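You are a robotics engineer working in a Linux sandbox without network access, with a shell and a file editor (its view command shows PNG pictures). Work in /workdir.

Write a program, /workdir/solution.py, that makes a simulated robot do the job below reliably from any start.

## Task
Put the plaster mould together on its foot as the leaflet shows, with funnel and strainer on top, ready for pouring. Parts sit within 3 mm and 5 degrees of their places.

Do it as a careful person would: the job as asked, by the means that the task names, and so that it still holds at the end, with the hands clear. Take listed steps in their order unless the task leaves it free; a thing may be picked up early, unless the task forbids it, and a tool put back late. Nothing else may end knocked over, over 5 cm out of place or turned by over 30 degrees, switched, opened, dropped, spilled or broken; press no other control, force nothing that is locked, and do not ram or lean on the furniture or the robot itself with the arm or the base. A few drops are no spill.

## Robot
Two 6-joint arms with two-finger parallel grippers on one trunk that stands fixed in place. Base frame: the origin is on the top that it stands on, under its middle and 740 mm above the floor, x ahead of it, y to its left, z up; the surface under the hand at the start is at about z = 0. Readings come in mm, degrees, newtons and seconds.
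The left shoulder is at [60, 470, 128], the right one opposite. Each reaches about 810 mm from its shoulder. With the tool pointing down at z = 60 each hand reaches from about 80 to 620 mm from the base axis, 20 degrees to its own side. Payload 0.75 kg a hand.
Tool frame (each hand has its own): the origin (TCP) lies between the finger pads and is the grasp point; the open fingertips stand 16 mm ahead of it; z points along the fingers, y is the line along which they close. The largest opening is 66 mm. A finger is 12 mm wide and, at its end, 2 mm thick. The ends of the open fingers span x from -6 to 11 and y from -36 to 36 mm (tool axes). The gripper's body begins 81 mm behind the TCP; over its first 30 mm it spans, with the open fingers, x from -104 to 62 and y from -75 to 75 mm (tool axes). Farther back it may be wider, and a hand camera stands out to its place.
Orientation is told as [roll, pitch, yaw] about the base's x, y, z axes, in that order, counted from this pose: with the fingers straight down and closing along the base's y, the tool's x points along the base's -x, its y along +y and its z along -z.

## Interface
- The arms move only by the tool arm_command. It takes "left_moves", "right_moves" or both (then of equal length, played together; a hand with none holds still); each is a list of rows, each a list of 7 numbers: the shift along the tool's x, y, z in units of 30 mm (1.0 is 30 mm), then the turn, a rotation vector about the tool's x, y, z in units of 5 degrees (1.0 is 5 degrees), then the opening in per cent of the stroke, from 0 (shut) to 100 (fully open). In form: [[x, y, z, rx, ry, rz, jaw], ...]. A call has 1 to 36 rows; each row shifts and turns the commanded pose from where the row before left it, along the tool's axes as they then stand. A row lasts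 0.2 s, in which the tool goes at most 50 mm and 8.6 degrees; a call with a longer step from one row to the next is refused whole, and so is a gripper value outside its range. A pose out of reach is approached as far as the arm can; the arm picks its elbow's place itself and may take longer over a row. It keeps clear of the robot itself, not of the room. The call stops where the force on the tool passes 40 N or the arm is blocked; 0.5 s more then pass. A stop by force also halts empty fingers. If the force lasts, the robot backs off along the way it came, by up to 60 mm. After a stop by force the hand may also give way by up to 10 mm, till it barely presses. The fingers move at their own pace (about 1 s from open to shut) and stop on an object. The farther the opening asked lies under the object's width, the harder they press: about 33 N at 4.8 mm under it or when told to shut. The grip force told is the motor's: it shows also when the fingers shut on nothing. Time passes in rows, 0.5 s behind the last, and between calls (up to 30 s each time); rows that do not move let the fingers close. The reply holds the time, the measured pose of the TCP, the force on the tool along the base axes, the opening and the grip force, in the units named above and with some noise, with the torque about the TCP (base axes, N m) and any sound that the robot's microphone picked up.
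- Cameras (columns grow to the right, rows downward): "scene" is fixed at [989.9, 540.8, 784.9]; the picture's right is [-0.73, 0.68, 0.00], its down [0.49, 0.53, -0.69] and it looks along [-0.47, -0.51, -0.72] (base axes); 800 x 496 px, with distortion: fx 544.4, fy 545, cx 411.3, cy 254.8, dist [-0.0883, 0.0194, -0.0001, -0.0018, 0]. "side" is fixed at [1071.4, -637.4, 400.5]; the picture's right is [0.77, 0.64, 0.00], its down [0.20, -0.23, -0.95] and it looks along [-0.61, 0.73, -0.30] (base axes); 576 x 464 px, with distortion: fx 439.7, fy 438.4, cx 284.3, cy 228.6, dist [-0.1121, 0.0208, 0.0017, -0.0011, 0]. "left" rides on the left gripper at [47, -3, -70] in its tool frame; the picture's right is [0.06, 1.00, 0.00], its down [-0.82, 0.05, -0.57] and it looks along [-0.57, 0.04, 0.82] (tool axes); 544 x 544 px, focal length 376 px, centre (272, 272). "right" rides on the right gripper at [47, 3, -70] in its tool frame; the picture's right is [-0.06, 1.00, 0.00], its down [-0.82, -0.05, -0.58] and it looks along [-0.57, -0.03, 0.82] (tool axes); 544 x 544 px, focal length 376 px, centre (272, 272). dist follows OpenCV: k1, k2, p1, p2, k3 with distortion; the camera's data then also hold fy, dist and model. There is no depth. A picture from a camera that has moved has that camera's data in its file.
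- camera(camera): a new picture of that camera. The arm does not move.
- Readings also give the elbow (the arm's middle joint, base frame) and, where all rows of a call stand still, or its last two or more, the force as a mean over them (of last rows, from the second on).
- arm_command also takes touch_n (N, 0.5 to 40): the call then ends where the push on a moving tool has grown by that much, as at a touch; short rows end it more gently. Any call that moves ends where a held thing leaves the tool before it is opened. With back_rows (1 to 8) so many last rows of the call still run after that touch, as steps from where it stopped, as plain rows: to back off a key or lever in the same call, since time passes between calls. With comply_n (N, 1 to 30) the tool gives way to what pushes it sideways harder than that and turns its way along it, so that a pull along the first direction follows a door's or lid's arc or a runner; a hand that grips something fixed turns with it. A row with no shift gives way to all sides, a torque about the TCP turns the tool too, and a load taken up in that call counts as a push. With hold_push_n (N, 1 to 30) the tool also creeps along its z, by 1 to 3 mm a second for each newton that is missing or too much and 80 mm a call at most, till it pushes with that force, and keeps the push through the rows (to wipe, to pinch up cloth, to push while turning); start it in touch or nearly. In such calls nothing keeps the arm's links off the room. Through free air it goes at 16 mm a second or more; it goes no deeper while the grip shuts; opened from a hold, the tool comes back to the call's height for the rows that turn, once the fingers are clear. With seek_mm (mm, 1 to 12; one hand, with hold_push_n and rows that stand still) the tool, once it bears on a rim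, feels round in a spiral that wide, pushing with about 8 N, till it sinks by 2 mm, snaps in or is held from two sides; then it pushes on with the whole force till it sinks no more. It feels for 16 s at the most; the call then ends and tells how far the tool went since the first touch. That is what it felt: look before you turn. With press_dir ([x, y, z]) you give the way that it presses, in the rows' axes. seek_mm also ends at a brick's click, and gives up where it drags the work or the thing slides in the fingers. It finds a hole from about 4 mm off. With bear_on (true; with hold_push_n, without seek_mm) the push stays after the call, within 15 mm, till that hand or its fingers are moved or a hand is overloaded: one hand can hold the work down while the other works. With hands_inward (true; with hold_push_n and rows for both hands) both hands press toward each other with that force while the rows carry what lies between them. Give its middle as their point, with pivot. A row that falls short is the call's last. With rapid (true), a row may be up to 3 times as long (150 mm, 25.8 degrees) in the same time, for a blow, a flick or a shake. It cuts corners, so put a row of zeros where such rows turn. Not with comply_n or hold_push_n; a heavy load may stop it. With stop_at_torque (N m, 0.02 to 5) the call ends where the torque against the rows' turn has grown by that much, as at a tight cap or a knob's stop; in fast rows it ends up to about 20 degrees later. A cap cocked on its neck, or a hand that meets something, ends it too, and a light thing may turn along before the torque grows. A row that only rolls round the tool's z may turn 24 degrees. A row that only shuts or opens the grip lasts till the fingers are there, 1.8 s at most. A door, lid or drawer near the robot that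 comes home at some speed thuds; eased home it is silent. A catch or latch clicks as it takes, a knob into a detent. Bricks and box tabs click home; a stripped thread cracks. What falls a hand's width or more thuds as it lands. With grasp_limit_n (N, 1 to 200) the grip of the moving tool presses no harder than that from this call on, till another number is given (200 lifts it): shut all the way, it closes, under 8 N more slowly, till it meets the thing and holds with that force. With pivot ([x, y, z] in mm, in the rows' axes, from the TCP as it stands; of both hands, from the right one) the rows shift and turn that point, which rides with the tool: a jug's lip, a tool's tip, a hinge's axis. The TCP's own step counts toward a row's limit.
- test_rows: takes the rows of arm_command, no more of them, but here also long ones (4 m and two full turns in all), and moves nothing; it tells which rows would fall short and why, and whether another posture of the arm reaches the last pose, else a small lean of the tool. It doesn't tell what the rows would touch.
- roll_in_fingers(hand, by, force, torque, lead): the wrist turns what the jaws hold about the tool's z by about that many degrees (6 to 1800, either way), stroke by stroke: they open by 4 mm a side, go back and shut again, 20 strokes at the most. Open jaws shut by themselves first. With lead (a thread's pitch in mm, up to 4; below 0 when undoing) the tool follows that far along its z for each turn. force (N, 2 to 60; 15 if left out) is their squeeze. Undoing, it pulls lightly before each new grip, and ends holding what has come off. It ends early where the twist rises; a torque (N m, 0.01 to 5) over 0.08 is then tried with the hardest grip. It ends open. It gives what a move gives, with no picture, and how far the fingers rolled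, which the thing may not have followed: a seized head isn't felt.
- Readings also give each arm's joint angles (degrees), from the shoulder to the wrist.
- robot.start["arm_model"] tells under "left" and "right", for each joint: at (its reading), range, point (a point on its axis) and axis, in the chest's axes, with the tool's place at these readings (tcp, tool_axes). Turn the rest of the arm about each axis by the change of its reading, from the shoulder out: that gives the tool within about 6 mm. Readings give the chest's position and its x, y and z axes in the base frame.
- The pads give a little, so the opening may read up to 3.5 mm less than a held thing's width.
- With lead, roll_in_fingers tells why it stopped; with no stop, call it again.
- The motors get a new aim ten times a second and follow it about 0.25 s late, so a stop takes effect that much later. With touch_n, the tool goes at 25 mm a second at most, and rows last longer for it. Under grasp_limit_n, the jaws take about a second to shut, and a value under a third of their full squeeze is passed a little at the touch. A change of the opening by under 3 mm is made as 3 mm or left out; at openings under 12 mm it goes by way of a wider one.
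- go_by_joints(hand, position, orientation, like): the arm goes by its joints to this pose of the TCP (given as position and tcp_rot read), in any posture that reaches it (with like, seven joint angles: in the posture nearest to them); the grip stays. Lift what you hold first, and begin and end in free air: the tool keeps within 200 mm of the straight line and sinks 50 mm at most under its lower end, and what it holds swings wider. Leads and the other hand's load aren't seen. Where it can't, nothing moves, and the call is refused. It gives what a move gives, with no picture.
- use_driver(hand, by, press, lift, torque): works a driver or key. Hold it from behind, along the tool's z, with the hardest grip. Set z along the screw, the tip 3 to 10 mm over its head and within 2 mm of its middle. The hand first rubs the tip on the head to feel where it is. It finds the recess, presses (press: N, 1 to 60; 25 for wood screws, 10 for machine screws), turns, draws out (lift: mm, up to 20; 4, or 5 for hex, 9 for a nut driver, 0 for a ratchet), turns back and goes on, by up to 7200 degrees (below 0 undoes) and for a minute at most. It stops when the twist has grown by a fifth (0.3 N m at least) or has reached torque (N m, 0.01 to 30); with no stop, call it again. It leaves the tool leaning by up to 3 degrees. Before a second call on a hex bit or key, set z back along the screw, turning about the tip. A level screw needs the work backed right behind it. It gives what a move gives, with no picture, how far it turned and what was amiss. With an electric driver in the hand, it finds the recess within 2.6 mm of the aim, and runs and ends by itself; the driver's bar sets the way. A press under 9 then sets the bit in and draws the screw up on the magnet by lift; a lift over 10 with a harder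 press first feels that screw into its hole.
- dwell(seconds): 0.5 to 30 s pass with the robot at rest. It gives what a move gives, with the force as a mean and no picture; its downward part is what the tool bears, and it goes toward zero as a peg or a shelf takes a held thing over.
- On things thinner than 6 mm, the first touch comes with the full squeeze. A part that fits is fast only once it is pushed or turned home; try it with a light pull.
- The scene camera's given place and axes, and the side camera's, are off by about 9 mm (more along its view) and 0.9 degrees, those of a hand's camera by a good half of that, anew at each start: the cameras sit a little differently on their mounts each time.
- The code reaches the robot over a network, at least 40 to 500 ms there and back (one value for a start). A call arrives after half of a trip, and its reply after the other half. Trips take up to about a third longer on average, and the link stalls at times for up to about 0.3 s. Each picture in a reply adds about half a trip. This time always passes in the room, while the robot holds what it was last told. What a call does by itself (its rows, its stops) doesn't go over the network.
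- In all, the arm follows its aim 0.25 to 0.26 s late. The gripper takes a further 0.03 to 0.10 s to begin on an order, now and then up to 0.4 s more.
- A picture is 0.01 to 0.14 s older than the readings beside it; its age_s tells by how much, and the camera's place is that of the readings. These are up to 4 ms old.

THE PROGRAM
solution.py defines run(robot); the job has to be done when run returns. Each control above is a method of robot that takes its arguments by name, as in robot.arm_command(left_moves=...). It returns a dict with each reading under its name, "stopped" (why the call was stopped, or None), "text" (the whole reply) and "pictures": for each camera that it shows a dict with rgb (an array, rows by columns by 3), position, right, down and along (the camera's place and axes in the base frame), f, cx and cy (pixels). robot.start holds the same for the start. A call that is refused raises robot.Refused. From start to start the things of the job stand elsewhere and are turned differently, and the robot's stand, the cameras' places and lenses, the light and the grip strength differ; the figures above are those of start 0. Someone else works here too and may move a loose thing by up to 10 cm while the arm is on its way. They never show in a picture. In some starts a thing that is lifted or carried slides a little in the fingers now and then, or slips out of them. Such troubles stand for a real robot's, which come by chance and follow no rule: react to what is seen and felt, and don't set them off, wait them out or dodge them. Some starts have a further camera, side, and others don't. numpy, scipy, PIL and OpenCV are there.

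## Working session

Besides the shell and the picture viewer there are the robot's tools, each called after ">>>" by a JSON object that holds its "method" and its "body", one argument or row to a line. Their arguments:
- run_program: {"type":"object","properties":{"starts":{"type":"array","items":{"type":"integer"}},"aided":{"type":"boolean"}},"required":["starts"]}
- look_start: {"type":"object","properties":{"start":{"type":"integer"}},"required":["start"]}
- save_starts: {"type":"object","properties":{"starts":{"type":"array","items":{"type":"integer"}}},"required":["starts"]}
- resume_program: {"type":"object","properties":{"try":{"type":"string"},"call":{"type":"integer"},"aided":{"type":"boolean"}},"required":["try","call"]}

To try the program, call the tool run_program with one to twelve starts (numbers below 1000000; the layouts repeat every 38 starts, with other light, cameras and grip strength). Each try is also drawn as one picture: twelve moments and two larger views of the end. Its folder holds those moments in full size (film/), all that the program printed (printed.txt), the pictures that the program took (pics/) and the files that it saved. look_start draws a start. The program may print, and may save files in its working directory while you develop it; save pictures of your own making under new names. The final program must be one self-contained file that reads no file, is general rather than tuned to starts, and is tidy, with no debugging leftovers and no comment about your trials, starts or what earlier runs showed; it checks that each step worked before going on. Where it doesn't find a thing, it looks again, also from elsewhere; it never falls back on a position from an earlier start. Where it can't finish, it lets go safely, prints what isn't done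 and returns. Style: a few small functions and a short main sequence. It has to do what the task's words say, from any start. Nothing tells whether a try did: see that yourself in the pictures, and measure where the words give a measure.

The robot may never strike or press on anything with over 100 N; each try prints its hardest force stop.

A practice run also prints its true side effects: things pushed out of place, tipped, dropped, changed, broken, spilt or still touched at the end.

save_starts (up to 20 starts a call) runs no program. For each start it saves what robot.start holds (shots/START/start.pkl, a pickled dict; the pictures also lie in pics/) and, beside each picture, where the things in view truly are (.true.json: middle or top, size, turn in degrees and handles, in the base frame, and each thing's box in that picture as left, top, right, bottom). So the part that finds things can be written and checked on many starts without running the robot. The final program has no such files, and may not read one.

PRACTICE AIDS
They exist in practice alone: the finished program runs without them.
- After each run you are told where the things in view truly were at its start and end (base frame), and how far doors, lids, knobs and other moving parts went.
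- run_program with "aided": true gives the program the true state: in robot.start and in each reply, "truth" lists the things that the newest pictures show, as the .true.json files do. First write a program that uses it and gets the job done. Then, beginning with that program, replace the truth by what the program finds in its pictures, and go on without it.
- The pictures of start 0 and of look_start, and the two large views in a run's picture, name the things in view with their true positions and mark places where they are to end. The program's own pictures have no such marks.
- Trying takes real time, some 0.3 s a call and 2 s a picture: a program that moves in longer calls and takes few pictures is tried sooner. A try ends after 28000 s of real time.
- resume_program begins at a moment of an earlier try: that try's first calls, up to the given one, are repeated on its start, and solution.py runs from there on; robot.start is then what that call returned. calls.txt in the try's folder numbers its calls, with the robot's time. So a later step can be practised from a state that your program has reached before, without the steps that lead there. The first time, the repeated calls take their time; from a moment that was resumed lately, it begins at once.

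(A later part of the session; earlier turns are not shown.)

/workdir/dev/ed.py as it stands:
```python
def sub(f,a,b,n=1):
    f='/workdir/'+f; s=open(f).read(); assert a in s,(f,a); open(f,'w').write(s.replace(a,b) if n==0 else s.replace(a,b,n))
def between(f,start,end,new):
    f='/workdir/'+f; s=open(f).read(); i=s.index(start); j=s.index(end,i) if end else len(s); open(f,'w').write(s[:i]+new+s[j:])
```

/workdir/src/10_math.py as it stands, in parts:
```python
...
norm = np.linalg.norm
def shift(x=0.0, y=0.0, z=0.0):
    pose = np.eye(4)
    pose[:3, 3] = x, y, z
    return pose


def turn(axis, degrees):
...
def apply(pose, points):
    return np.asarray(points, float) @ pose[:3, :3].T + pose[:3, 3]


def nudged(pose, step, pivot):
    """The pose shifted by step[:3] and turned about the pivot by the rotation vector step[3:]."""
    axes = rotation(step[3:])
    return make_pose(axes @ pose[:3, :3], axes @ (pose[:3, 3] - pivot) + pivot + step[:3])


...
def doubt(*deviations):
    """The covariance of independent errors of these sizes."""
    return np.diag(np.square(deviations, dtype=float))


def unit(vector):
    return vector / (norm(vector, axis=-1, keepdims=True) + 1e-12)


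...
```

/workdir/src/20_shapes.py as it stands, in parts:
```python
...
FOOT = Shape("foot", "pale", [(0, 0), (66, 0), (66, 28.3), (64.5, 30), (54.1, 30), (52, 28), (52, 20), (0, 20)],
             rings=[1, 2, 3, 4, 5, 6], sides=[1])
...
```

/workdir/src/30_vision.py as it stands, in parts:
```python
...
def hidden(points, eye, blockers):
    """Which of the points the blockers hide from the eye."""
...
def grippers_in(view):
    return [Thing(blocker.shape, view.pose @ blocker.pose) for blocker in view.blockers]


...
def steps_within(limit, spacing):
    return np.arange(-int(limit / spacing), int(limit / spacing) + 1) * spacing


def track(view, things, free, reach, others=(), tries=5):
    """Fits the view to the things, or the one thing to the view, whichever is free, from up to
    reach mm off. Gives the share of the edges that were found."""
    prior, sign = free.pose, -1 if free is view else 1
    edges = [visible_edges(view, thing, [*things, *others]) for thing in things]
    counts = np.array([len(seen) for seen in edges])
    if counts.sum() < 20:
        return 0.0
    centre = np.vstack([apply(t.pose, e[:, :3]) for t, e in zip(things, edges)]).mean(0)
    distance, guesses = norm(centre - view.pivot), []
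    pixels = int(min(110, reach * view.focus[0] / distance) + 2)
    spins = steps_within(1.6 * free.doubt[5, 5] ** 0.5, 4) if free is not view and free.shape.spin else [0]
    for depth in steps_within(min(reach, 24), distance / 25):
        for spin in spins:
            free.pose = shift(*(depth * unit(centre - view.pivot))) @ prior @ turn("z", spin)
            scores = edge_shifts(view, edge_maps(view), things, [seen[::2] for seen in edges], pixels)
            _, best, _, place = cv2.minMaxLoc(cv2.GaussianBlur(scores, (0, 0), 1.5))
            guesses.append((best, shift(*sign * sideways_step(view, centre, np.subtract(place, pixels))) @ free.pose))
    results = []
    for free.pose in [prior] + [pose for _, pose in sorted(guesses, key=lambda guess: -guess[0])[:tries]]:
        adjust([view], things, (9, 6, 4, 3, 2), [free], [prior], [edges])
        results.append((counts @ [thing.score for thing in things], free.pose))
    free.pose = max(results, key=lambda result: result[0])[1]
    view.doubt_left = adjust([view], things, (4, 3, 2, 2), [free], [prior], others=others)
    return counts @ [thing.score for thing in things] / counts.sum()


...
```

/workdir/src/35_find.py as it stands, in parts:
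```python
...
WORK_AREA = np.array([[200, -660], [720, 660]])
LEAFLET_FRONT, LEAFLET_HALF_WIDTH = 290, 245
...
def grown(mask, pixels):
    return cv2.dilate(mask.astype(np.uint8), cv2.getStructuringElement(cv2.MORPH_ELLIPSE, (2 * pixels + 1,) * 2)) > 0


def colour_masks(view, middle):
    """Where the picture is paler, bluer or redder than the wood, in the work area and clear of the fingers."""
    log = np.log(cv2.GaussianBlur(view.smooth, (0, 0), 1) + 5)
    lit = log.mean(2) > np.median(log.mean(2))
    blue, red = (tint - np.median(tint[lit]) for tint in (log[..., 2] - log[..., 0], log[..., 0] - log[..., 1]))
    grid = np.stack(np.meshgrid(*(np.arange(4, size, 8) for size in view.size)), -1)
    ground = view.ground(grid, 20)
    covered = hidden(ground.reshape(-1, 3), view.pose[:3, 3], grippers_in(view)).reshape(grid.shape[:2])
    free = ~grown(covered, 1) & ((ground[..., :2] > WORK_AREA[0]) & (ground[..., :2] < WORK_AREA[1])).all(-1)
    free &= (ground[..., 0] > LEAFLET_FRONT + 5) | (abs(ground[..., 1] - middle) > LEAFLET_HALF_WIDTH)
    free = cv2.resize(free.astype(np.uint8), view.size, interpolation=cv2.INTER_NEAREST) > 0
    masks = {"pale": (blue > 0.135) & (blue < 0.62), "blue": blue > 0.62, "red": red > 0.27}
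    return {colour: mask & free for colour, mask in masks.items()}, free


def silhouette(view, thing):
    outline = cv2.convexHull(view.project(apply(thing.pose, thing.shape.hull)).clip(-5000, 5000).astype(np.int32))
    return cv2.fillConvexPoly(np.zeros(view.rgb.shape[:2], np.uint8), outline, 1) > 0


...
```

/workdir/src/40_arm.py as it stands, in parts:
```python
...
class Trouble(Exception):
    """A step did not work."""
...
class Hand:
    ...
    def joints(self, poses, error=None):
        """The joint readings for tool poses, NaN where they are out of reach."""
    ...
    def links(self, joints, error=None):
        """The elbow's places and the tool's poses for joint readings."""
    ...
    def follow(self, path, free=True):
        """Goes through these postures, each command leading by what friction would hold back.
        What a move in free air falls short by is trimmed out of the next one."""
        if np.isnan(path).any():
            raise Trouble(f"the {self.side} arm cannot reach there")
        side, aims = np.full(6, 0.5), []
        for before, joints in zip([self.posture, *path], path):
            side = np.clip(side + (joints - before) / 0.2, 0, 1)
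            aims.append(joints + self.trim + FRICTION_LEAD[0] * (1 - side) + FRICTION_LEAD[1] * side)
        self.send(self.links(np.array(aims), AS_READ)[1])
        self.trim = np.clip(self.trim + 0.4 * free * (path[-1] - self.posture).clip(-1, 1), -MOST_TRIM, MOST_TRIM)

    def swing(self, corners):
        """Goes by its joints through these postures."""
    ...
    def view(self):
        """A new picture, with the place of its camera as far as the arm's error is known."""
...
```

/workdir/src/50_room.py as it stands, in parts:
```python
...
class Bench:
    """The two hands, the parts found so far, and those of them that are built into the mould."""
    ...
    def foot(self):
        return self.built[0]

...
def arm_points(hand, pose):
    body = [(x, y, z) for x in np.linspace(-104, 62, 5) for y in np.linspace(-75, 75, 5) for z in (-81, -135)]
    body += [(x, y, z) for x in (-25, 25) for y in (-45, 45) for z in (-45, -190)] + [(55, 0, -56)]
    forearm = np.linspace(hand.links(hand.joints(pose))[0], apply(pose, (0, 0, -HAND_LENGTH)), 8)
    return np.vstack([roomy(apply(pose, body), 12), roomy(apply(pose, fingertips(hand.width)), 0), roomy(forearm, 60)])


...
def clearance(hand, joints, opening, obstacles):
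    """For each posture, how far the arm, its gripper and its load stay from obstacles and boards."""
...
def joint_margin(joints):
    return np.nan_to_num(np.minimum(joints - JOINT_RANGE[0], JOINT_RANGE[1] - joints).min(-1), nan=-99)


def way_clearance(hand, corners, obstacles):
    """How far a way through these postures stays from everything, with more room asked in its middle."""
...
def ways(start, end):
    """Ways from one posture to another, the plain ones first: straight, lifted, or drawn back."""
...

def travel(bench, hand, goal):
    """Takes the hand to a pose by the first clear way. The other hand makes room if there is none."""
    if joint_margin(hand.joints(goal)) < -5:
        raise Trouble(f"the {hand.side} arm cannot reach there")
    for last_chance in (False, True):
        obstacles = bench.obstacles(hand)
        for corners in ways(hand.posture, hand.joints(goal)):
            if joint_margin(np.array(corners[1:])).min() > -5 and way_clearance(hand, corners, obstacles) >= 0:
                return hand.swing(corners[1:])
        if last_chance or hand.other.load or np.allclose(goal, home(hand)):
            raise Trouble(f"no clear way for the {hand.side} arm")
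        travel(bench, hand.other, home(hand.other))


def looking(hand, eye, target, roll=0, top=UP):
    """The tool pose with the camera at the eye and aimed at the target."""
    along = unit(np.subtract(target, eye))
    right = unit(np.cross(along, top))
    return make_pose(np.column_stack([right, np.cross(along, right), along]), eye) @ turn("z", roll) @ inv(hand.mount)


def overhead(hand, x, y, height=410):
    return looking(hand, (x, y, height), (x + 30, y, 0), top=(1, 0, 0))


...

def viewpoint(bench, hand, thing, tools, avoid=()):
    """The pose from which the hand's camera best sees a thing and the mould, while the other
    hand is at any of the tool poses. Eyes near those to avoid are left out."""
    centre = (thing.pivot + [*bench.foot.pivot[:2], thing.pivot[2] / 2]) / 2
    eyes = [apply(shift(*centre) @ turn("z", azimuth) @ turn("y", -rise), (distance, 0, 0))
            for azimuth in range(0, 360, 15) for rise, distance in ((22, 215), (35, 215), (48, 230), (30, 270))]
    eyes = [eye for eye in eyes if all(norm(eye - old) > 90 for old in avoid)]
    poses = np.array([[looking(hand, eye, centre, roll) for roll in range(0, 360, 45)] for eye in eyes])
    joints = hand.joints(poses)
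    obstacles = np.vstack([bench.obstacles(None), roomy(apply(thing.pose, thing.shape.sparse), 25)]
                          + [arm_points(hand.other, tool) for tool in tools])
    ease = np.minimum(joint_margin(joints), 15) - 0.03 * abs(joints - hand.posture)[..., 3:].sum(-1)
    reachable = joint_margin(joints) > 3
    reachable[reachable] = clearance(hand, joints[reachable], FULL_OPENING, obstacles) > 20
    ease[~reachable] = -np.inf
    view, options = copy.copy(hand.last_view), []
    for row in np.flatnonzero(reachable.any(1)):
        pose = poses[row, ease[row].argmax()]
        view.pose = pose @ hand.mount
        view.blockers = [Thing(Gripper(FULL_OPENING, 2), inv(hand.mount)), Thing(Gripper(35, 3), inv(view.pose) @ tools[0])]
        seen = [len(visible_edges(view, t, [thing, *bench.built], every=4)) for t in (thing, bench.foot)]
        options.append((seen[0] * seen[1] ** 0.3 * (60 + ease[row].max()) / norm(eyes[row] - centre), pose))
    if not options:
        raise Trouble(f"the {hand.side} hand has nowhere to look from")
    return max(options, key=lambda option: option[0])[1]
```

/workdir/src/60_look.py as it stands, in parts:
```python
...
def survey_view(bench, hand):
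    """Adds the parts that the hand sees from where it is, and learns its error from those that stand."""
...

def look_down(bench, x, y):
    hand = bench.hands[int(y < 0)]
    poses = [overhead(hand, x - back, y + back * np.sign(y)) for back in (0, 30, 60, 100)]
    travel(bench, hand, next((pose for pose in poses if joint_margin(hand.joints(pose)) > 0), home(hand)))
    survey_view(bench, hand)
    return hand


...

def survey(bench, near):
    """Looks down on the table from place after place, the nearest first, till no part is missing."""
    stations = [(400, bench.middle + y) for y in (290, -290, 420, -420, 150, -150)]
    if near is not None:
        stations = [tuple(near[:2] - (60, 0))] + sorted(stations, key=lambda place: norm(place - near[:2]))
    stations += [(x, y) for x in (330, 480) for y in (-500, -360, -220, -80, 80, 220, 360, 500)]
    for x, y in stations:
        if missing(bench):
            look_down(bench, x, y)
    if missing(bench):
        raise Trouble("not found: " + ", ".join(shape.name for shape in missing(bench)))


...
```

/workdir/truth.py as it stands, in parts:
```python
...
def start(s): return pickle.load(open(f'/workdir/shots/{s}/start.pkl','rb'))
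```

```bash
cd /workdir/dev; cat > e1.py <<'EOF'
from ed import *
between('src/35_find.py','def colour_masks','def silhouette','''def colour_masks(view, middle):
    """Where the picture is paler, bluer or redder than the wood, in the work area and clear of the fingers."""
    grid = np.stack(np.meshgrid(*(np.arange(4, size, 8) for size in view.size)), -1)
    ground = view.ground(grid, 20)
    covered = hidden(ground.reshape(-1, 3), view.pose[:3, 3], grippers_in(view)).reshape(grid.shape[:2])
    free = ~grown(covered, 1) & ((ground[..., :2] > WORK_AREA[0]) & (ground[..., :2] < WORK_AREA[1])).all(-1)
    free &= (ground[..., 0] > LEAFLET_FRONT + 5) | (abs(ground[..., 1] - middle) > LEAFLET_HALF_WIDTH)
    free = cv2.resize(free.astype(np.uint8), view.size, interpolation=cv2.INTER_NEAREST) > 0
    log = np.log(cv2.GaussianBlur(view.smooth, (0, 0), 1) + 5)
    blue, red = (tint - np.median(tint[free]) for tint in (log[..., 2] - log[..., 0], log[..., 0] - log[..., 1]))
    masks = {"pale": (blue > 0.135) & (blue < 0.62), "blue": blue > 0.62, "red": red > 0.27}
    return {colour: mask & free for colour, mask in masks.items()}, free


''')
between('src/50_room.py','def travel','def looking','''def travel(bench, hand, goal):
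    """Takes the hand to a pose by the first clear way. The other hand makes room if it is in the way."""
    other, posture = hand.other, hand.joints(goal)
    if joint_margin(posture) < -5:
        raise Trouble(f"the {hand.side} arm cannot reach there")
    for last_chance in (bool(other.load) or np.allclose(goal, home(hand)), True):
        obstacles = bench.obstacles(hand)
        if last_chance or clearance(hand, posture[None], hand.width, arm_points(other, other.pose))[0] > 10:
            for corners in ways(hand.posture, posture):
                if joint_margin(np.array(corners[1:])).min() > -5 and way_clearance(hand, corners, obstacles) >= 0:
                    return hand.swing(corners[1:])
        if last_chance:
            raise Trouble(f"no clear way for the {hand.side} arm")
        travel(bench, other, home(other))


''')
between('src/50_room.py','def overhead','def viewpoint','''def overhead(hand, x, y):
    """The pose nearest to a place from which the camera looks down on it."""
    for back in range(0, 200, 25):
        eye = np.array([x - back, y + back * np.sign(hand.shoulder[1] - y), 410])
        for roll in (0, 15, -15, 30, -30):
            pose = looking(hand, eye, (x + 30, y, 0), roll, top=(1, 0, 0))
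            if joint_margin(hand.joints(pose)) > 3:
                return pose
    raise Trouble(f"the {hand.side} hand cannot look there")


def home(hand):
    return overhead(hand, 400, 0.8 * hand.shoulder[1])


''')
between('src/60_look.py','def look_down','def survey(','''def look_down(bench, hand, x, y):
    travel(bench, hand, overhead(hand, x, y))
    survey_view(bench, hand)


def find_foot(bench):
    """Finds the foot, by which both hands take their bearings from then on."""
    for x, y in [(x, y) for x in (400, 330, 480) for y in (-20, 60, -120, 160)]:
        hand = bench.hands[y < 0]
        look_down(bench, hand, x, y)
        bench.things = [thing for thing in bench.things if thing.shape is FOOT]
        if bench.things:
            bench.built = list(bench.things)
            bench.foot.pose, bench.middle = shift(*bench.foot.pose[:2, 3]), bench.foot.pose[1, 3]
            survey_view(bench, hand)
            look_down(bench, hand.other, 400, bench.middle + 0.1 * hand.other.shoulder[1])
            return
    raise Trouble("the foot is not to be found")


''')
sub('src/60_look.py','            look_down(bench, x, y)\n    if missing','            look_down(bench, bench.hands[int(y < 0)], x, y)\n    if missing')
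sub('src/40_arm.py','''        self.trim = np.clip(''','''        if free and norm((self.links(path[-1])[1] - self.pose)[:3, 3]) > 35:
            raise Trouble(f"the {self.side} arm falls short")
        self.trim = np.clip(''')
sub('src/30_vision.py','''    spins = steps_within(1.6 * free.doubt[5, 5] ** 0.5, 4) if free is not view and free.shape.spin else [0]
    for depth in steps_within(min(reach, 24), distance / 25):
        for spin in spins:
            free.pose = shift(*(depth * unit(centre - view.pivot))) @ prior @ turn("z", spin)
''','''    for depth in steps_within(min(reach, 24), distance / 25):
        for turned in [prior] if free is view else turned_poses(free, prior):
            free.pose = shift(*(depth * unit(centre - view.pivot))) @ turned
''')
sub('src/30_vision.py','''def track(view''','''def turned_poses(thing, pose):
    """The pose, and others spun or tipped from it as far as the thing's doubt makes likely."""
    tip, _, spin = np.sqrt(thing.doubt.diagonal()[3:])
    spun = [pose @ turn("z", angle) for angle in steps_within(1.6 * spin * bool(thing.shape.spin), 4)]
    tips = [np.r_[0, 0, 0, apply(turn("z", way), (1.5 * tip, 0, 0))] for way in range(0, 360 * (tip > 6), 60)]
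    return spun + [nudged(pose, step, apply(pose, thing.shape.middle)) for step in tips]


def track(view''')
EOF
python e1.py; cd ..; ./mk.sh; cd dev; cat > t17.py <<'EOF'
from lib import *
class Rb: pass
rb=Rb();rb.start=start(0);b=Bench(rb)
for h in b.hands:
    print(h.side,h.joints(home(h)),home(h)[:3,3])
    for x,y in [(400,-20),(400,60),(330,-120),(480,160),(400,290),(400,420),(480,500),(330,500),(480,80),(330,80)]:
        y*=1 if h.side=='left' else -1
        try: p=overhead(h,x,y);print(x,y,(p@h.mount)[:3,3],h.joints(p))
        except Trouble as e: print(x,y,e)
EOF
python t17.py
```

```text
left [-23.87 -21.78 103.59  16.54  62.2  156.54] [407.69 371.29 317.11]
400 -20 [375.   5. 410.] [-65.87  28.04  42.8   31.97  79.18 134.31]
400 60 [400.  60. 410.] [-61.92  26.21  44.13  33.88  88.53 127.08]
330 -120 [280. -70. 410.] [-77.38  32.14  37.85  34.25  75.6  136.98]
480 160 [480. 160. 410.] [-46.21  16.7   59.14  27.91  76.1  137.26]
400 290 [400. 290. 410.] [-39.76 -13.27  96.03  25.86  67.06 139.91]
400 420 [400. 420. 410.] [-20.23 -21.95 103.67  22.46  65.71 144.52]
480 500 [480. 500. 410.] [  10.46   -9.21   91.93  -17.37   61.8  -147.47]
330 500 [330. 500. 410.] [  20.04  -36.25  113.47  -22.18   70.17 -139.78]
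480 80 [480.  80. 410.] [-50.16  27.98  41.13  22.34  78.36 150.48]
330 80 [330.  80. 410.] [-69.05  13.61  63.67  36.27  86.8  117.49]
right [  24.03  -21.83  101.74  -16.81   64.64 -156.82] [ 404.78 -373.49  326.15]
400 20 [375.  -5. 410.] [  66.09   28.61   39.89  -32.02   81.96 -135.41]
400 -60 [400. -60. 410.] [  62.12   27.14   40.59  -34.01   91.5  -128.42]
330 120 [280.  70. 410.] [  77.67   32.62   35.09  -34.29   78.3  -138.06]
480 -160 [ 480. -160.  410.] [  46.39   17.     56.75  -27.95   78.69 -138.1 ]
400 -290 [ 400. -290.  410.] [  40.    -13.31   94.18  -25.88   69.52 -140.52]
400 -420 [ 400. -420.  410.] [  20.44  -21.98  101.8   -22.55   68.19 -145.02]
480 -500 [ 480. -500.  410.] [-10.6   -9.28  90.11  16.4   63.66 148.25]
330 -500 [ 330. -500.  410.] [-20.41 -36.11 111.47  21.42  71.95 140.35]
480 -80 [480. -80. 410.] [  50.31   28.88   37.58  -22.56   81.48 -151.36]
330 -80 [330. -80. 410.] [  69.3    13.98   61.21  -36.23   89.32 -118.57]
```

>>> {"method": "run_program", "body": {
  "starts": [10,0,1,3],
  "aided": true
}}

```text
start 10: the program ran to its end; ended at 262 s after 106 calls; force stops 0; side effects: none; picture: runs/015_start10/film.png
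truly, at the start (base frame, mm): mould foot middle [470.0, -10.0, 15.0], turned 90.0 degrees; mould wall middle [591.0, -352.0, 55.0], turned 105.0 degrees; mould wall middle [497.0, -249.0, 55.0], turned -170.0 degrees; mould wall middle [394.0, -347.0, 55.0], turned 50.0 degrees; mould hoop middle [590.0, 245.0, 19.0], turned 100.0 degrees; pouring collar middle [510.0, 350.0, 25.0], turned 90.0 degrees; slip funnel middle [460.0, 225.0, 42.0], turned 180.0 degrees; slip strainer middle [370.0, 402.0, 21.0], turned 66.0 degrees; mould leaflet middle [171.0, -2.0, 133.0], turned 88.0 degrees; mould fittings board middle [495.0, 280.0, 5.0], turned 90.0 degrees; mould wall board middle [495.0, -300.0, 5.0], turned 90.0 degrees
truly, at the end (base frame, mm): mould foot middle [470.0, -10.0, 15.0], turned 90.0 degrees; mould wall middle [402.0, -130.0, 21.0], turned -93.0 degrees; mould wall middle [456.0, 14.0, 65.0], turned 58.0 degrees; mould wall middle [457.0, -35.0, 65.0], turned 179.0 degrees; mould hoop middle [590.0, 245.0, 19.0], turned 100.0 degrees; pouring collar middle [510.0, 350.0, 25.0], turned 90.0 degrees; slip funnel middle [460.0, 225.0, 42.0], turned 180.0 degrees; slip strainer middle [370.0, 402.0, 21.0], turned 66.0 degrees; mould leaflet middle [171.0, -2.0, 133.0], turned 88.0 degrees; mould fittings board middle [495.0, 280.0, 5.0], turned 90.0 degrees; mould wall board middle [495.0, -302.0, 5.0], turned 90.0 degrees
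ight cost 3.04 grip az 5 lean 0 goal [ 350.4 -120.     0. ] yaw 0.0 tilt 0.0 call 82
  216  sight 33 wall 0.78 moved [ 2.2 -1.4  0.   0.1  0.1 -0.2] est-true [-0.7  3.8  2.5] yaw 0.1 truetilt 1
  227  jaw right 44 -> 44.3
  229 PLAN wall seat right cost 1.44 grip az -39 lean 24 goal [476.  -21.6  20. ] yaw 0.0 tilt 0.0 call 92
  241  sight 34 wall 0.80 moved [-2.7 -0.9 -2.3 -0.6  1.1  0.7] est-true [-2.5  4.3  0.1] yaw -0.4 truetilt 0
  244  sight 35 wall 0.75 moved [-0.2  0.4  0.3 -0.2  0.3  0.1] est-true [-2.7  4.6  0.4] yaw -0.2 truetilt 0
  247  sight 36 wall 0.81 moved [-1.   0.8  0.1  1.1  1.7 -0.3] est-true [-3.7  5.5  0.5] yaw -0.5 truetilt 0
  250  jaw right 0 -> 30.6
  252  sight 37 wall 0.84 moved [ 1.   0.3  0.3  0.   1.8 -0.7] est-true [-3.4  4.5  0.4] yaw -0.3 truetilt 1
  252 PLAN wall seat right cost 1.25 grip az -39 lean 25 goal [476.  -21.6  20. ] yaw 0.0 tilt 0.0 call 103
  258  locate 38 left [ -0.4   0.1  -0.1   4.4  -2.2  -0.9  -9.3 -22.1  -0.9] [0.71, 0.79, 0.76]
  258 STOPPED arm_command stopped in row 6 (right hand): the held thing left the tool; the commanded pose is now the measured one
  261 TROUBLE the right arm was stopped: stopped in row 6 (right hand): the held thing left the tool; the commanded pose is now the measured one
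Traceback (most recent call last):
  File "solution.py", line 1358, in run
    try: _run(_Spy(robot))
         ~~~~^^^^^^^^^^^^^
  File "solution.py", line 1284, in run
    install(bench, shape, azimuth)
    ~~~~~~~^^^^^^^^^^^^^^^^^^^^^^^
  File "solution.py", line 1272, in install
    fit_in(bench, hand, route.path)
    ~~~~~~^^^^^^^^^^^^^^^^^^^^^^^^^
  File "solution.py", line 1217, in fit_in
    travel(bench, hand, path[0] @ hand.grasp)
    ~~~~~~^^^^^^^^^^^^^^^^^^^^^^^^^^^^^^^^^^^
  File "solution.py", line 845, in travel
    return hand.swing(corners[1:])
           ~~~~~~~~~~^^^^^^^^^^^^^
  File "solution.py", line 697, in swing
    self.follow(np.array(path[1:]))
    ~~~~~~~~~~~^^^^^^^^^^^^^^^^^^^^
  File "solution.py", line 1307, in new
    r = old(*a, **k)
  File "solution.py", line 684, in follow
    self.send(self.links(np.array(aims), AS_READ)[1])
    ~~~~~~~~~^^^^^^^^^^^^^^^^^^^^^^^^^^^^^^^^^^^^^^^^
  File "solution.py", line 673, in send
    raise Trouble(f"the {self.side} arm was stopped: {self.reading['stopped']}")
<run_path>.Trouble: the right arm was stopped: stopped in row 6 (right hand): the held thing left the tool; the commanded pose is now the measured one
  261 END cpu 20 views 38

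start 0: the program ran to its end; ended at 118 s after 35 calls; force stops 0; side effects: none; picture: runs/015_start0/film.png
truly, at the start (base frame, mm): mould foot middle [470.0, 40.0, 15.0], turned 90.0 degrees; mould wall middle [586.0, -317.0, 55.0], turned -174.0 degrees; mould wall middle [497.0, -199.0, 55.0], turned -170.0 degrees; mould wall middle [394.0, -297.0, 55.0], turned 50.0 degrees; mould hoop middle [590.0, 295.0, 19.0], turned 100.0 degrees; pouring collar middle [510.0, 400.0, 25.0], turned 90.0 degrees; slip funnel middle [460.0, 275.0, 42.0], turned 180.0 degrees; slip strainer middle [380.0, 391.0, 21.0], turned -11.0 degrees; mould leaflet middle [164.0, 66.0, 133.0], turned 91.0 degrees; mould wall board middle [495.0, -250.0, 5.0], turned 90.0 degrees; mould fittings board middle [495.0, 330.0, 5.0], turned 90.0 degrees
truly, at the end (base frame, mm): mould foot middle [470.0, 40.0, 15.0], turned 90.0 degrees; mould wall middle [586.0, -317.0, 55.0], turned -174.0 degrees; mould wall middle [353.0, 31.0, 45.0], turned -58.0 degrees; mould wall middle [394.0, -297.0, 55.0], turned 50.0 degrees; mould hoop middle [590.0, 295.0, 19.0], turned 100.0 degrees; pouring collar middle [510.0, 400.0, 25.0], turned 90.0 degrees; slip funnel middle [460.0, 275.0, 42.0], turned 180.0 degrees; slip strainer middle [380.0, 391.0, 21.0], turned -11.0 degrees; mould leaflet middle [164.0, 66.0, 133.0], turned 91.0 degrees; mould wall board middle [495.0, -250.0, 5.0], turned 90.0 degrees; mould fittings board middle [495.0, 330.0, 5.0], turned 90.0 degrees
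 'wall', 'wall', 'wall']
   42     foot [467.6  48.    0. ] yaw 0.0 tilt 0.0 0.65 est-true [0. 0. 0.] yaw 0.0 truetilt 0
   42     hoop [585.6 305.2   9.9] yaw 100.2 tilt 1.0 0.84 est-true [-2.1  2.2 -0.1] yaw 0.2 truetilt 0
   42     funnel [455.2 284.8  71. ] yaw -180.0 tilt 179.4 0.63 est-true [-2.3  2.1 -3. ] yaw 0.0 truetilt 180
   42     collar [518.2 412.2   4.8] yaw -0.0 tilt 0.2 0.83 est-true [10.5  4.1 -4.9] yaw 0.0 truetilt 0
   42     strainer [351.1 407.1  10.8] yaw 70.8 tilt 17.3 0.78 est-true [-15.5  30.6   2.4] yaw 81.8 truetilt 0
   42     wall [ 500.1 -163.8    9.4] yaw -109.1 tilt 0.1 0.82 est-true [-2.1  0.1 -0.6] yaw 0.9 truetilt 0
   42     wall [ 402.6 -316.2    9.5] yaw 110.8 tilt 0.0 0.80 est-true [-0.6 -1.6 -0.5] yaw 0.8 truetilt 0
   42     wall [ 592.7 -280.3    8.9] yaw -113.1 tilt 0.0 0.78 est-true [-0.5  2.1 -1.1] yaw 0.9 truetilt 0
   42 spots 69
   42 PLAN wall table right cost 1.96 grip az 7 lean 0 goal [330.4 -40.    0. ] yaw 0.0 tilt 0.0 call 12
   62  sight 6 wall 0.80 moved [ 2.2 -0.6  0.8  0.  -0.1 -0.2] est-true [ 0.1 -0.5  0.2] yaw 0.7 truetilt 0
   64  sight 7 wall 0.79 moved [-0.6  0.  -0.2 -0.   0.  -0. ] est-true [-0.5 -0.5  0. ] yaw 0.6 truetilt 0
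   67  sight 8 wall 0.77 moved [-0.1 -0.2  0.1 -0.  -0.   0. ] est-true [-0.6 -0.7  0.2] yaw 0.7 truetilt 0
   70  jaw right 0 -> 30.4
   72  sight 9 wall 0.80 moved [ 0.6  0.9  1.  -0.1 -0.  -1.5] est-true [-1.  -0.4  0.6] yaw 0.2 truetilt 1
   72 PLAN wall table right cost 1.96 grip az 7 lean 0 goal [330.4 -40.    0. ] yaw 0.0 tilt 0.0 call 22
   82  sight 10 wall 0.83 moved [ 2.7  0.9 -1.3 -0.1 -0.1 -0. ] est-true [-1.5 -1.7 -0.9] yaw 0.6 truetilt 1
   94  jaw right 44 -> 44.4
   96 PLAN wall seat left cost 0.36 grip az 10 lean 18 goal [467.4  48.4  20. ] yaw 120.0 tilt 0.0 call 31
  118  sight 11 wall 0.18 moved [ 0.  0.  0. -0. -0. -0.] est-true [ 11.8 -75.1  -0.2] yaw -2.1 truetilt 0
  118 TROUBLE the wall is not where it was
Traceback (most recent call last):
  File "solution.py", line 1358, in run
    try: _run(_Spy(robot))
         ~~~~^^^^^^^^^^^^^
  File "solution.py", line 1284, in run
    install(bench, shape, azimuth)
    ~~~~~~~^^^^^^^^^^^^^^^^^^^^^^^
  File "solution.py", line 1265, in install
    take(bench, hand, thing, route.grip)
    ~~~~^^^^^^^^^^^^^^^^^^^^^^^^^^^^^^^^
  File "solution.py", line 1152, in take
    raise Trouble(f"the {thing.shape.name} is not where it was")
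<run_path>.Trouble: the wall is not where it was
  118 END cpu 18 views 11

start 1: the program ran to its end; ended at 242 s after 78 calls; force stops 0; side effects: vm wall1 is still touched; picture: runs/015_start1/film.png
truly, at the start (base frame, mm): mould foot middle [470.0, 90.0, 15.0], turned 90.0 degrees; mould wall middle [520.0, -300.0, 55.0], turned 70.0 degrees; mould wall middle [497.0, -149.0, 55.0], turned -170.0 degrees; mould wall middle [394.0, -247.0, 55.0], turned 50.0 degrees; mould hoop middle [590.0, 345.0, 19.0], turned 100.0 degrees; pouring collar middle [510.0, 450.0, 25.0], turned 90.0 degrees; slip funnel middle [460.0, 325.0, 42.0], turned 180.0 degrees; slip strainer middle [328.0, 452.0, 19.0], turned 111.0 degrees; mould leaflet middle [170.0, 103.0, 133.0], turned 91.0 degrees; mould wall board middle [495.0, -200.0, 5.0], turned 90.0 degrees; mould fittings board middle [495.0, 380.0, 5.0], turned 90.0 degrees
truly, at the end (base frame, mm): mould foot middle [470.0, 90.0, 15.0], turned 90.0 degrees; mould wall middle [520.0, -300.0, 55.0], turned 70.0 degrees; mould wall middle [367.0, 0.0, 64.0], turned -61.0 degrees; mould wall middle [394.0, -247.0, 55.0], turned 50.0 degrees; mould hoop middle [590.0, 345.0, 19.0], turned 100.0 degrees; pouring collar middle [510.0, 450.0, 25.0], turned 90.0 degrees; slip funnel middle [460.0, 325.0, 42.0], turned 180.0 degrees; slip strainer middle [328.0, 452.0, 19.0], turned 111.0 degrees; mould leaflet middle [170.0, 103.0, 133.0], turned 91.0 degrees; mould wall board middle [495.0, -200.0, 5.0], turned 90.0 degrees; mould fittings board middle [495.0, 380.0, 5.0], turned 90.0 degrees
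269.8    9.8] yaw 111.8 tilt 0.0 0.84 est-true [ 3.8 -2.  -0.2] yaw 1.8 truetilt 0
  152     collar [327.8 429.8  10. ] yaw 0.1 tilt 0.0 0.50 est-true [-174.   -24.9    0.3] yaw 0.0 truetilt 0
  152 spots 131
  152 PLAN wall table right cost 1.80 grip az 5 lean 6 goal [330.4   0.    0. ] yaw 0.0 tilt 0.0 call 43
  172  sight 17 wall 0.79 moved [ 1.8 -1.4  2.4 -0.1 -0.1 -0.9] est-true [2.6 0.1 2. ] yaw 0.9 truetilt 0
  177  sight 18 wall 0.81 moved [-0.1  0.1  0.1 -0.  -0.  -0. ] est-true [2.6 0.2 2.1] yaw 0.9 truetilt 0
  181  sight 19 wall 0.79 moved [-0.   0.1  0.  -0.   0.  -0. ] est-true [2.6 0.3 2.2] yaw 0.9 truetilt 0
  184  jaw right 0 -> 30.3
  186  sight 20 wall 0.83 moved [-0.7 -0.8  0.9  0.4  0.1 -0.9] est-true [2.3 0.7 1.9] yaw 1.2 truetilt 1
  186 PLAN wall table right cost 1.80 grip az 4 lean 6 goal [330.4   0.    0. ] yaw 0.0 tilt 0.0 call 56
  195  sight 21 wall 0.78 moved [-0.7 -3.  -0.3 -1.7  0.5  0.3] est-true [ 1.4 -0.8  1.8] yaw 0.6 truetilt 2
  205  jaw right 44 -> 44.1
  207 PLAN wall seat left cost 0.16 grip az 9 lean 12 goal [461.7  95.   20. ] yaw 120.0 tilt 0.0 call 64
  228  sight 22 wall 0.87 moved [-2.5  0.7  4.8 -0.1  0.5 -1.3] est-true [-1.7 -0.1  2.5] yaw -0.1 truetilt 0
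  233  sight 23 wall 0.83 moved [ 0.3 -0.1  0.   0.  -0.  -0. ] est-true [-1.4 -0.2  2.5] yaw -0.1 truetilt 0
  236  sight 24 wall 0.84 moved [-0.1 -0.1 -0.1 -0.  -0.  -0.1] est-true [-1.5 -0.3  2.4] yaw -0.2 truetilt 0
  240  jaw left 0 -> 30.9
  241  sight 25 wall 0.86 moved [-0.1  0.1  0.2  0.1  0.3  0.1] est-true [-2.  -0.3  2.3] yaw -0.2 truetilt 1
  241 PLAN wall seat left cost 0.16 grip az 8 lean 12 goal [461.7  95.   20. ] yaw 120.0 tilt 0.0 call 78
  241 TROUBLE no clear way for the right arm
Traceback (most recent call last):
  File "solution.py", line 1358, in run
    try: _run(_Spy(robot))
         ~~~~^^^^^^^^^^^^^
  File "solution.py", line 1284, in run
    install(bench, shape, azimuth)
    ~~~~~~~^^^^^^^^^^^^^^^^^^^^^^^
  File "solution.py", line 1272, in install
    fit_in(bench, hand, route.path)
    ~~~~~~^^^^^^^^^^^^^^^^^^^^^^^^^
  File "solution.py", line 1215, in fit_in
    travel(bench, hand.other, viewpoint(bench, hand.other, Thing(thing.shape, path[-2]), tools))
    ~~~~~~^^^^^^^^^^^^^^^^^^^^^^^^^^^^^^^^^^^^^^^^^^^^^^^^^^^^^^^^^^^^^^^^^^^^^^^^^^^^^^^^^^^^^^
  File "solution.py", line 847, in travel
    raise Trouble(f"no clear way for the {hand.side} arm")
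<run_path>.Trouble: no clear way for the right arm
  241 END cpu 26 views 25

start 3: the program ran to its end; ended at 497 s after 237 calls; force stops 0; side effects: none; picture: runs/015_start3/film.png
truly, at the start (base frame, mm): mould foot middle [473.0, -58.0, 15.0], turned 90.0 degrees; mould wall middle [591.0, -402.0, 55.0], turned 105.0 degrees; mould wall middle [497.0, -299.0, 55.0], turned -170.0 degrees; mould wall middle [394.0, -397.0, 55.0], turned 50.0 degrees; mould hoop middle [590.0, 195.0, 19.0], turned 100.0 degrees; pouring collar middle [510.0, 300.0, 25.0], turned 90.0 degrees; slip funnel middle [460.0, 175.0, 42.0], turned 180.0 degrees; slip strainer middle [352.0, 280.0, 21.0], turned 93.0 degrees; mould leaflet middle [171.0, -40.0, 133.0], turned 90.0 degrees; mould fittings board middle [495.0, 230.0, 5.0], turned 90.0 degrees; mould wall board middle [495.0, -350.0, 5.0], turned 90.0 degrees
truly, at the end (base frame, mm): mould foot middle [473.0, -58.0, 15.0], turned 90.0 degrees; mould wall middle [502.0, -56.0, 65.0], turned -60.0 degrees; mould wall middle [458.0, -34.0, 65.0], turned 60.0 degrees; mould wall middle [460.0, -84.0, 65.0], turned 180.0 degrees; mould hoop middle [474.0, -58.0, 95.0], turned 91.0 degrees; pouring collar middle [473.0, -59.0, 119.0], turned 95.0 degrees; slip funnel middle [474.0, -58.0, 146.0], turned 14.0 degrees; slip strainer middle [475.0, -32.0, 178.0], turned 90.0 degrees; mould wall board middle [495.0, -350.0, 5.0], turned 90.0 degrees; mould fittings board middle [495.0, 230.0, 5.0], turned 90.0 degrees
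-3.1 -2.2 -8.4 -1.9  1.3] est-true [-4.1 -0.7  0.7] yaw -0.1 truetilt 0
  440  sight 81 strainer 0.73 moved [-0.1  0.2  0.2  0.1  0.   0.5] est-true [-4.2 -0.5  0.9] yaw 0.3 truetilt 0
  442  sight 82 strainer 0.70 moved [ 0.1  0.2 -0.   0.1  0.  -0.6] est-true [-4.1 -0.3  0.9] yaw -0.3 truetilt 0
  444  jaw left 0 -> 12.0
  446  sight 83 strainer 0.74 moved [-1.4 -0.6  0.4 -0.2  0.2  1.2] est-true [-3.7 -0.2  1.4] yaw -0.0 truetilt 0
  446 PLAN strainer seat left cost 2.25 grip az -1 lean 45 goal [473.  -61.4 166.5] yaw 90.0 tilt 0.0 call 216
  451  locate 84 right [-0.9 -0.5  0.9  1.6 -1.   1.2 -2.8 -1.1  2.5] [0.65, 0.67, 0.75, 0.65, 0.59, 0.47, 0.74]
  458  sight 85 strainer 0.72 moved [ 0.3 -1.7  2.3  0.1 -0.2  0.1] est-true [-1.5 -1.8  1.9] yaw 0.9 truetilt 1
  458    at [  5.    0.3 204.1] yaw 90.9 tilt 0.7 w 11.8 trim [-0.1  0.   0.1  0.5 -0.3 -0.4]
  463  sight 86 strainer 0.74 moved [ 0.4  0.6 -0.5  0.1  0.1 -0.3] est-true [-0.9 -1.1  1.5] yaw 0.7 truetilt 0
  463    at [  0.9   0.9 183.9] yaw 89.7 tilt 0.2 w 11.8 trim [-0.1 -0.3  0.3 -0.  -0.3  0. ]
  465  sight 87 strainer 0.73 moved [-0.   0.2 -0.1  0.1 -0.   0.1] est-true [-1.1 -0.7  0.9] yaw 0.0 truetilt 0
  465    at [  0.9   0.3 184.4] yaw 90.0 tilt 0.1 w 11.8 trim [-0.2 -0.3  0.3  0.  -0.3 -0. ]
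  468  sight 88 strainer 0.77 moved [-0.1 -0.3  0.3 -0.3 -0.1 -0.1] est-true [-1.  -0.5  1.3] yaw -0.1 truetilt 1
  468    at [ -0.    0.4 174.2] yaw 89.9 tilt 1.1 w 11.8 trim [-0.2 -0.3  0.3  0.  -0.3 -0. ]
  470  sight 89 strainer 0.80 moved [ 0.1  0.3 -0.1 -0.1  0.1 -0. ] est-true [-1.3 -0.7  1.8] yaw 0.4 truetilt 1
  470    at [  1.    0.2 168.7] yaw 90.4 tilt 0.9 w 11.8 trim [-0.2 -0.3  0.3  0.  -0.3 -0. ]
  474  jaw left 26 -> 25.8
  476   built wall [-0.1 -0.5 19.9] yaw 120.3 tilt 0.6 0.78 est-true [-0.8 -0.6 -0.3] yaw 0.3 truetilt 0
  476   built wall [-0.5  0.1 19.9] yaw -119.6 tilt 0.4 0.75 est-true [ 0.   0.5 -0.3] yaw 0.4 truetilt 0
  476   built wall [-0.  -0.  19.8] yaw -0.2 tilt 0.6 0.74 est-true [-0.9  0.  -0.2] yaw -0.2 truetilt 0
  476   built hoop [ 0.2  0.2 85.5] yaw 92.0 tilt 1.7 0.67 est-true [-0.6  0.1 -0.5] yaw 1.0 truetilt 0
  476   built collar [ -0.9  -0.8 104.2] yaw 0.3 tilt 0.5 0.56 est-true [-1.1  0.2  0.5] yaw 0.0 truetilt 0
  476   built funnel [ -0.7  -1.7 114.2] yaw 15.0 tilt 1.9 0.61 est-true [-1.3 -0.8  0.2] yaw 0.0 truetilt 0
  476   built strainer [  1.    0.5 167.3] yaw 90.4 tilt 0.4 0.79 est-true [-1.3  0.6 -0.4] yaw 0.4 truetilt 0
  497 END cpu 50 views 91
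```

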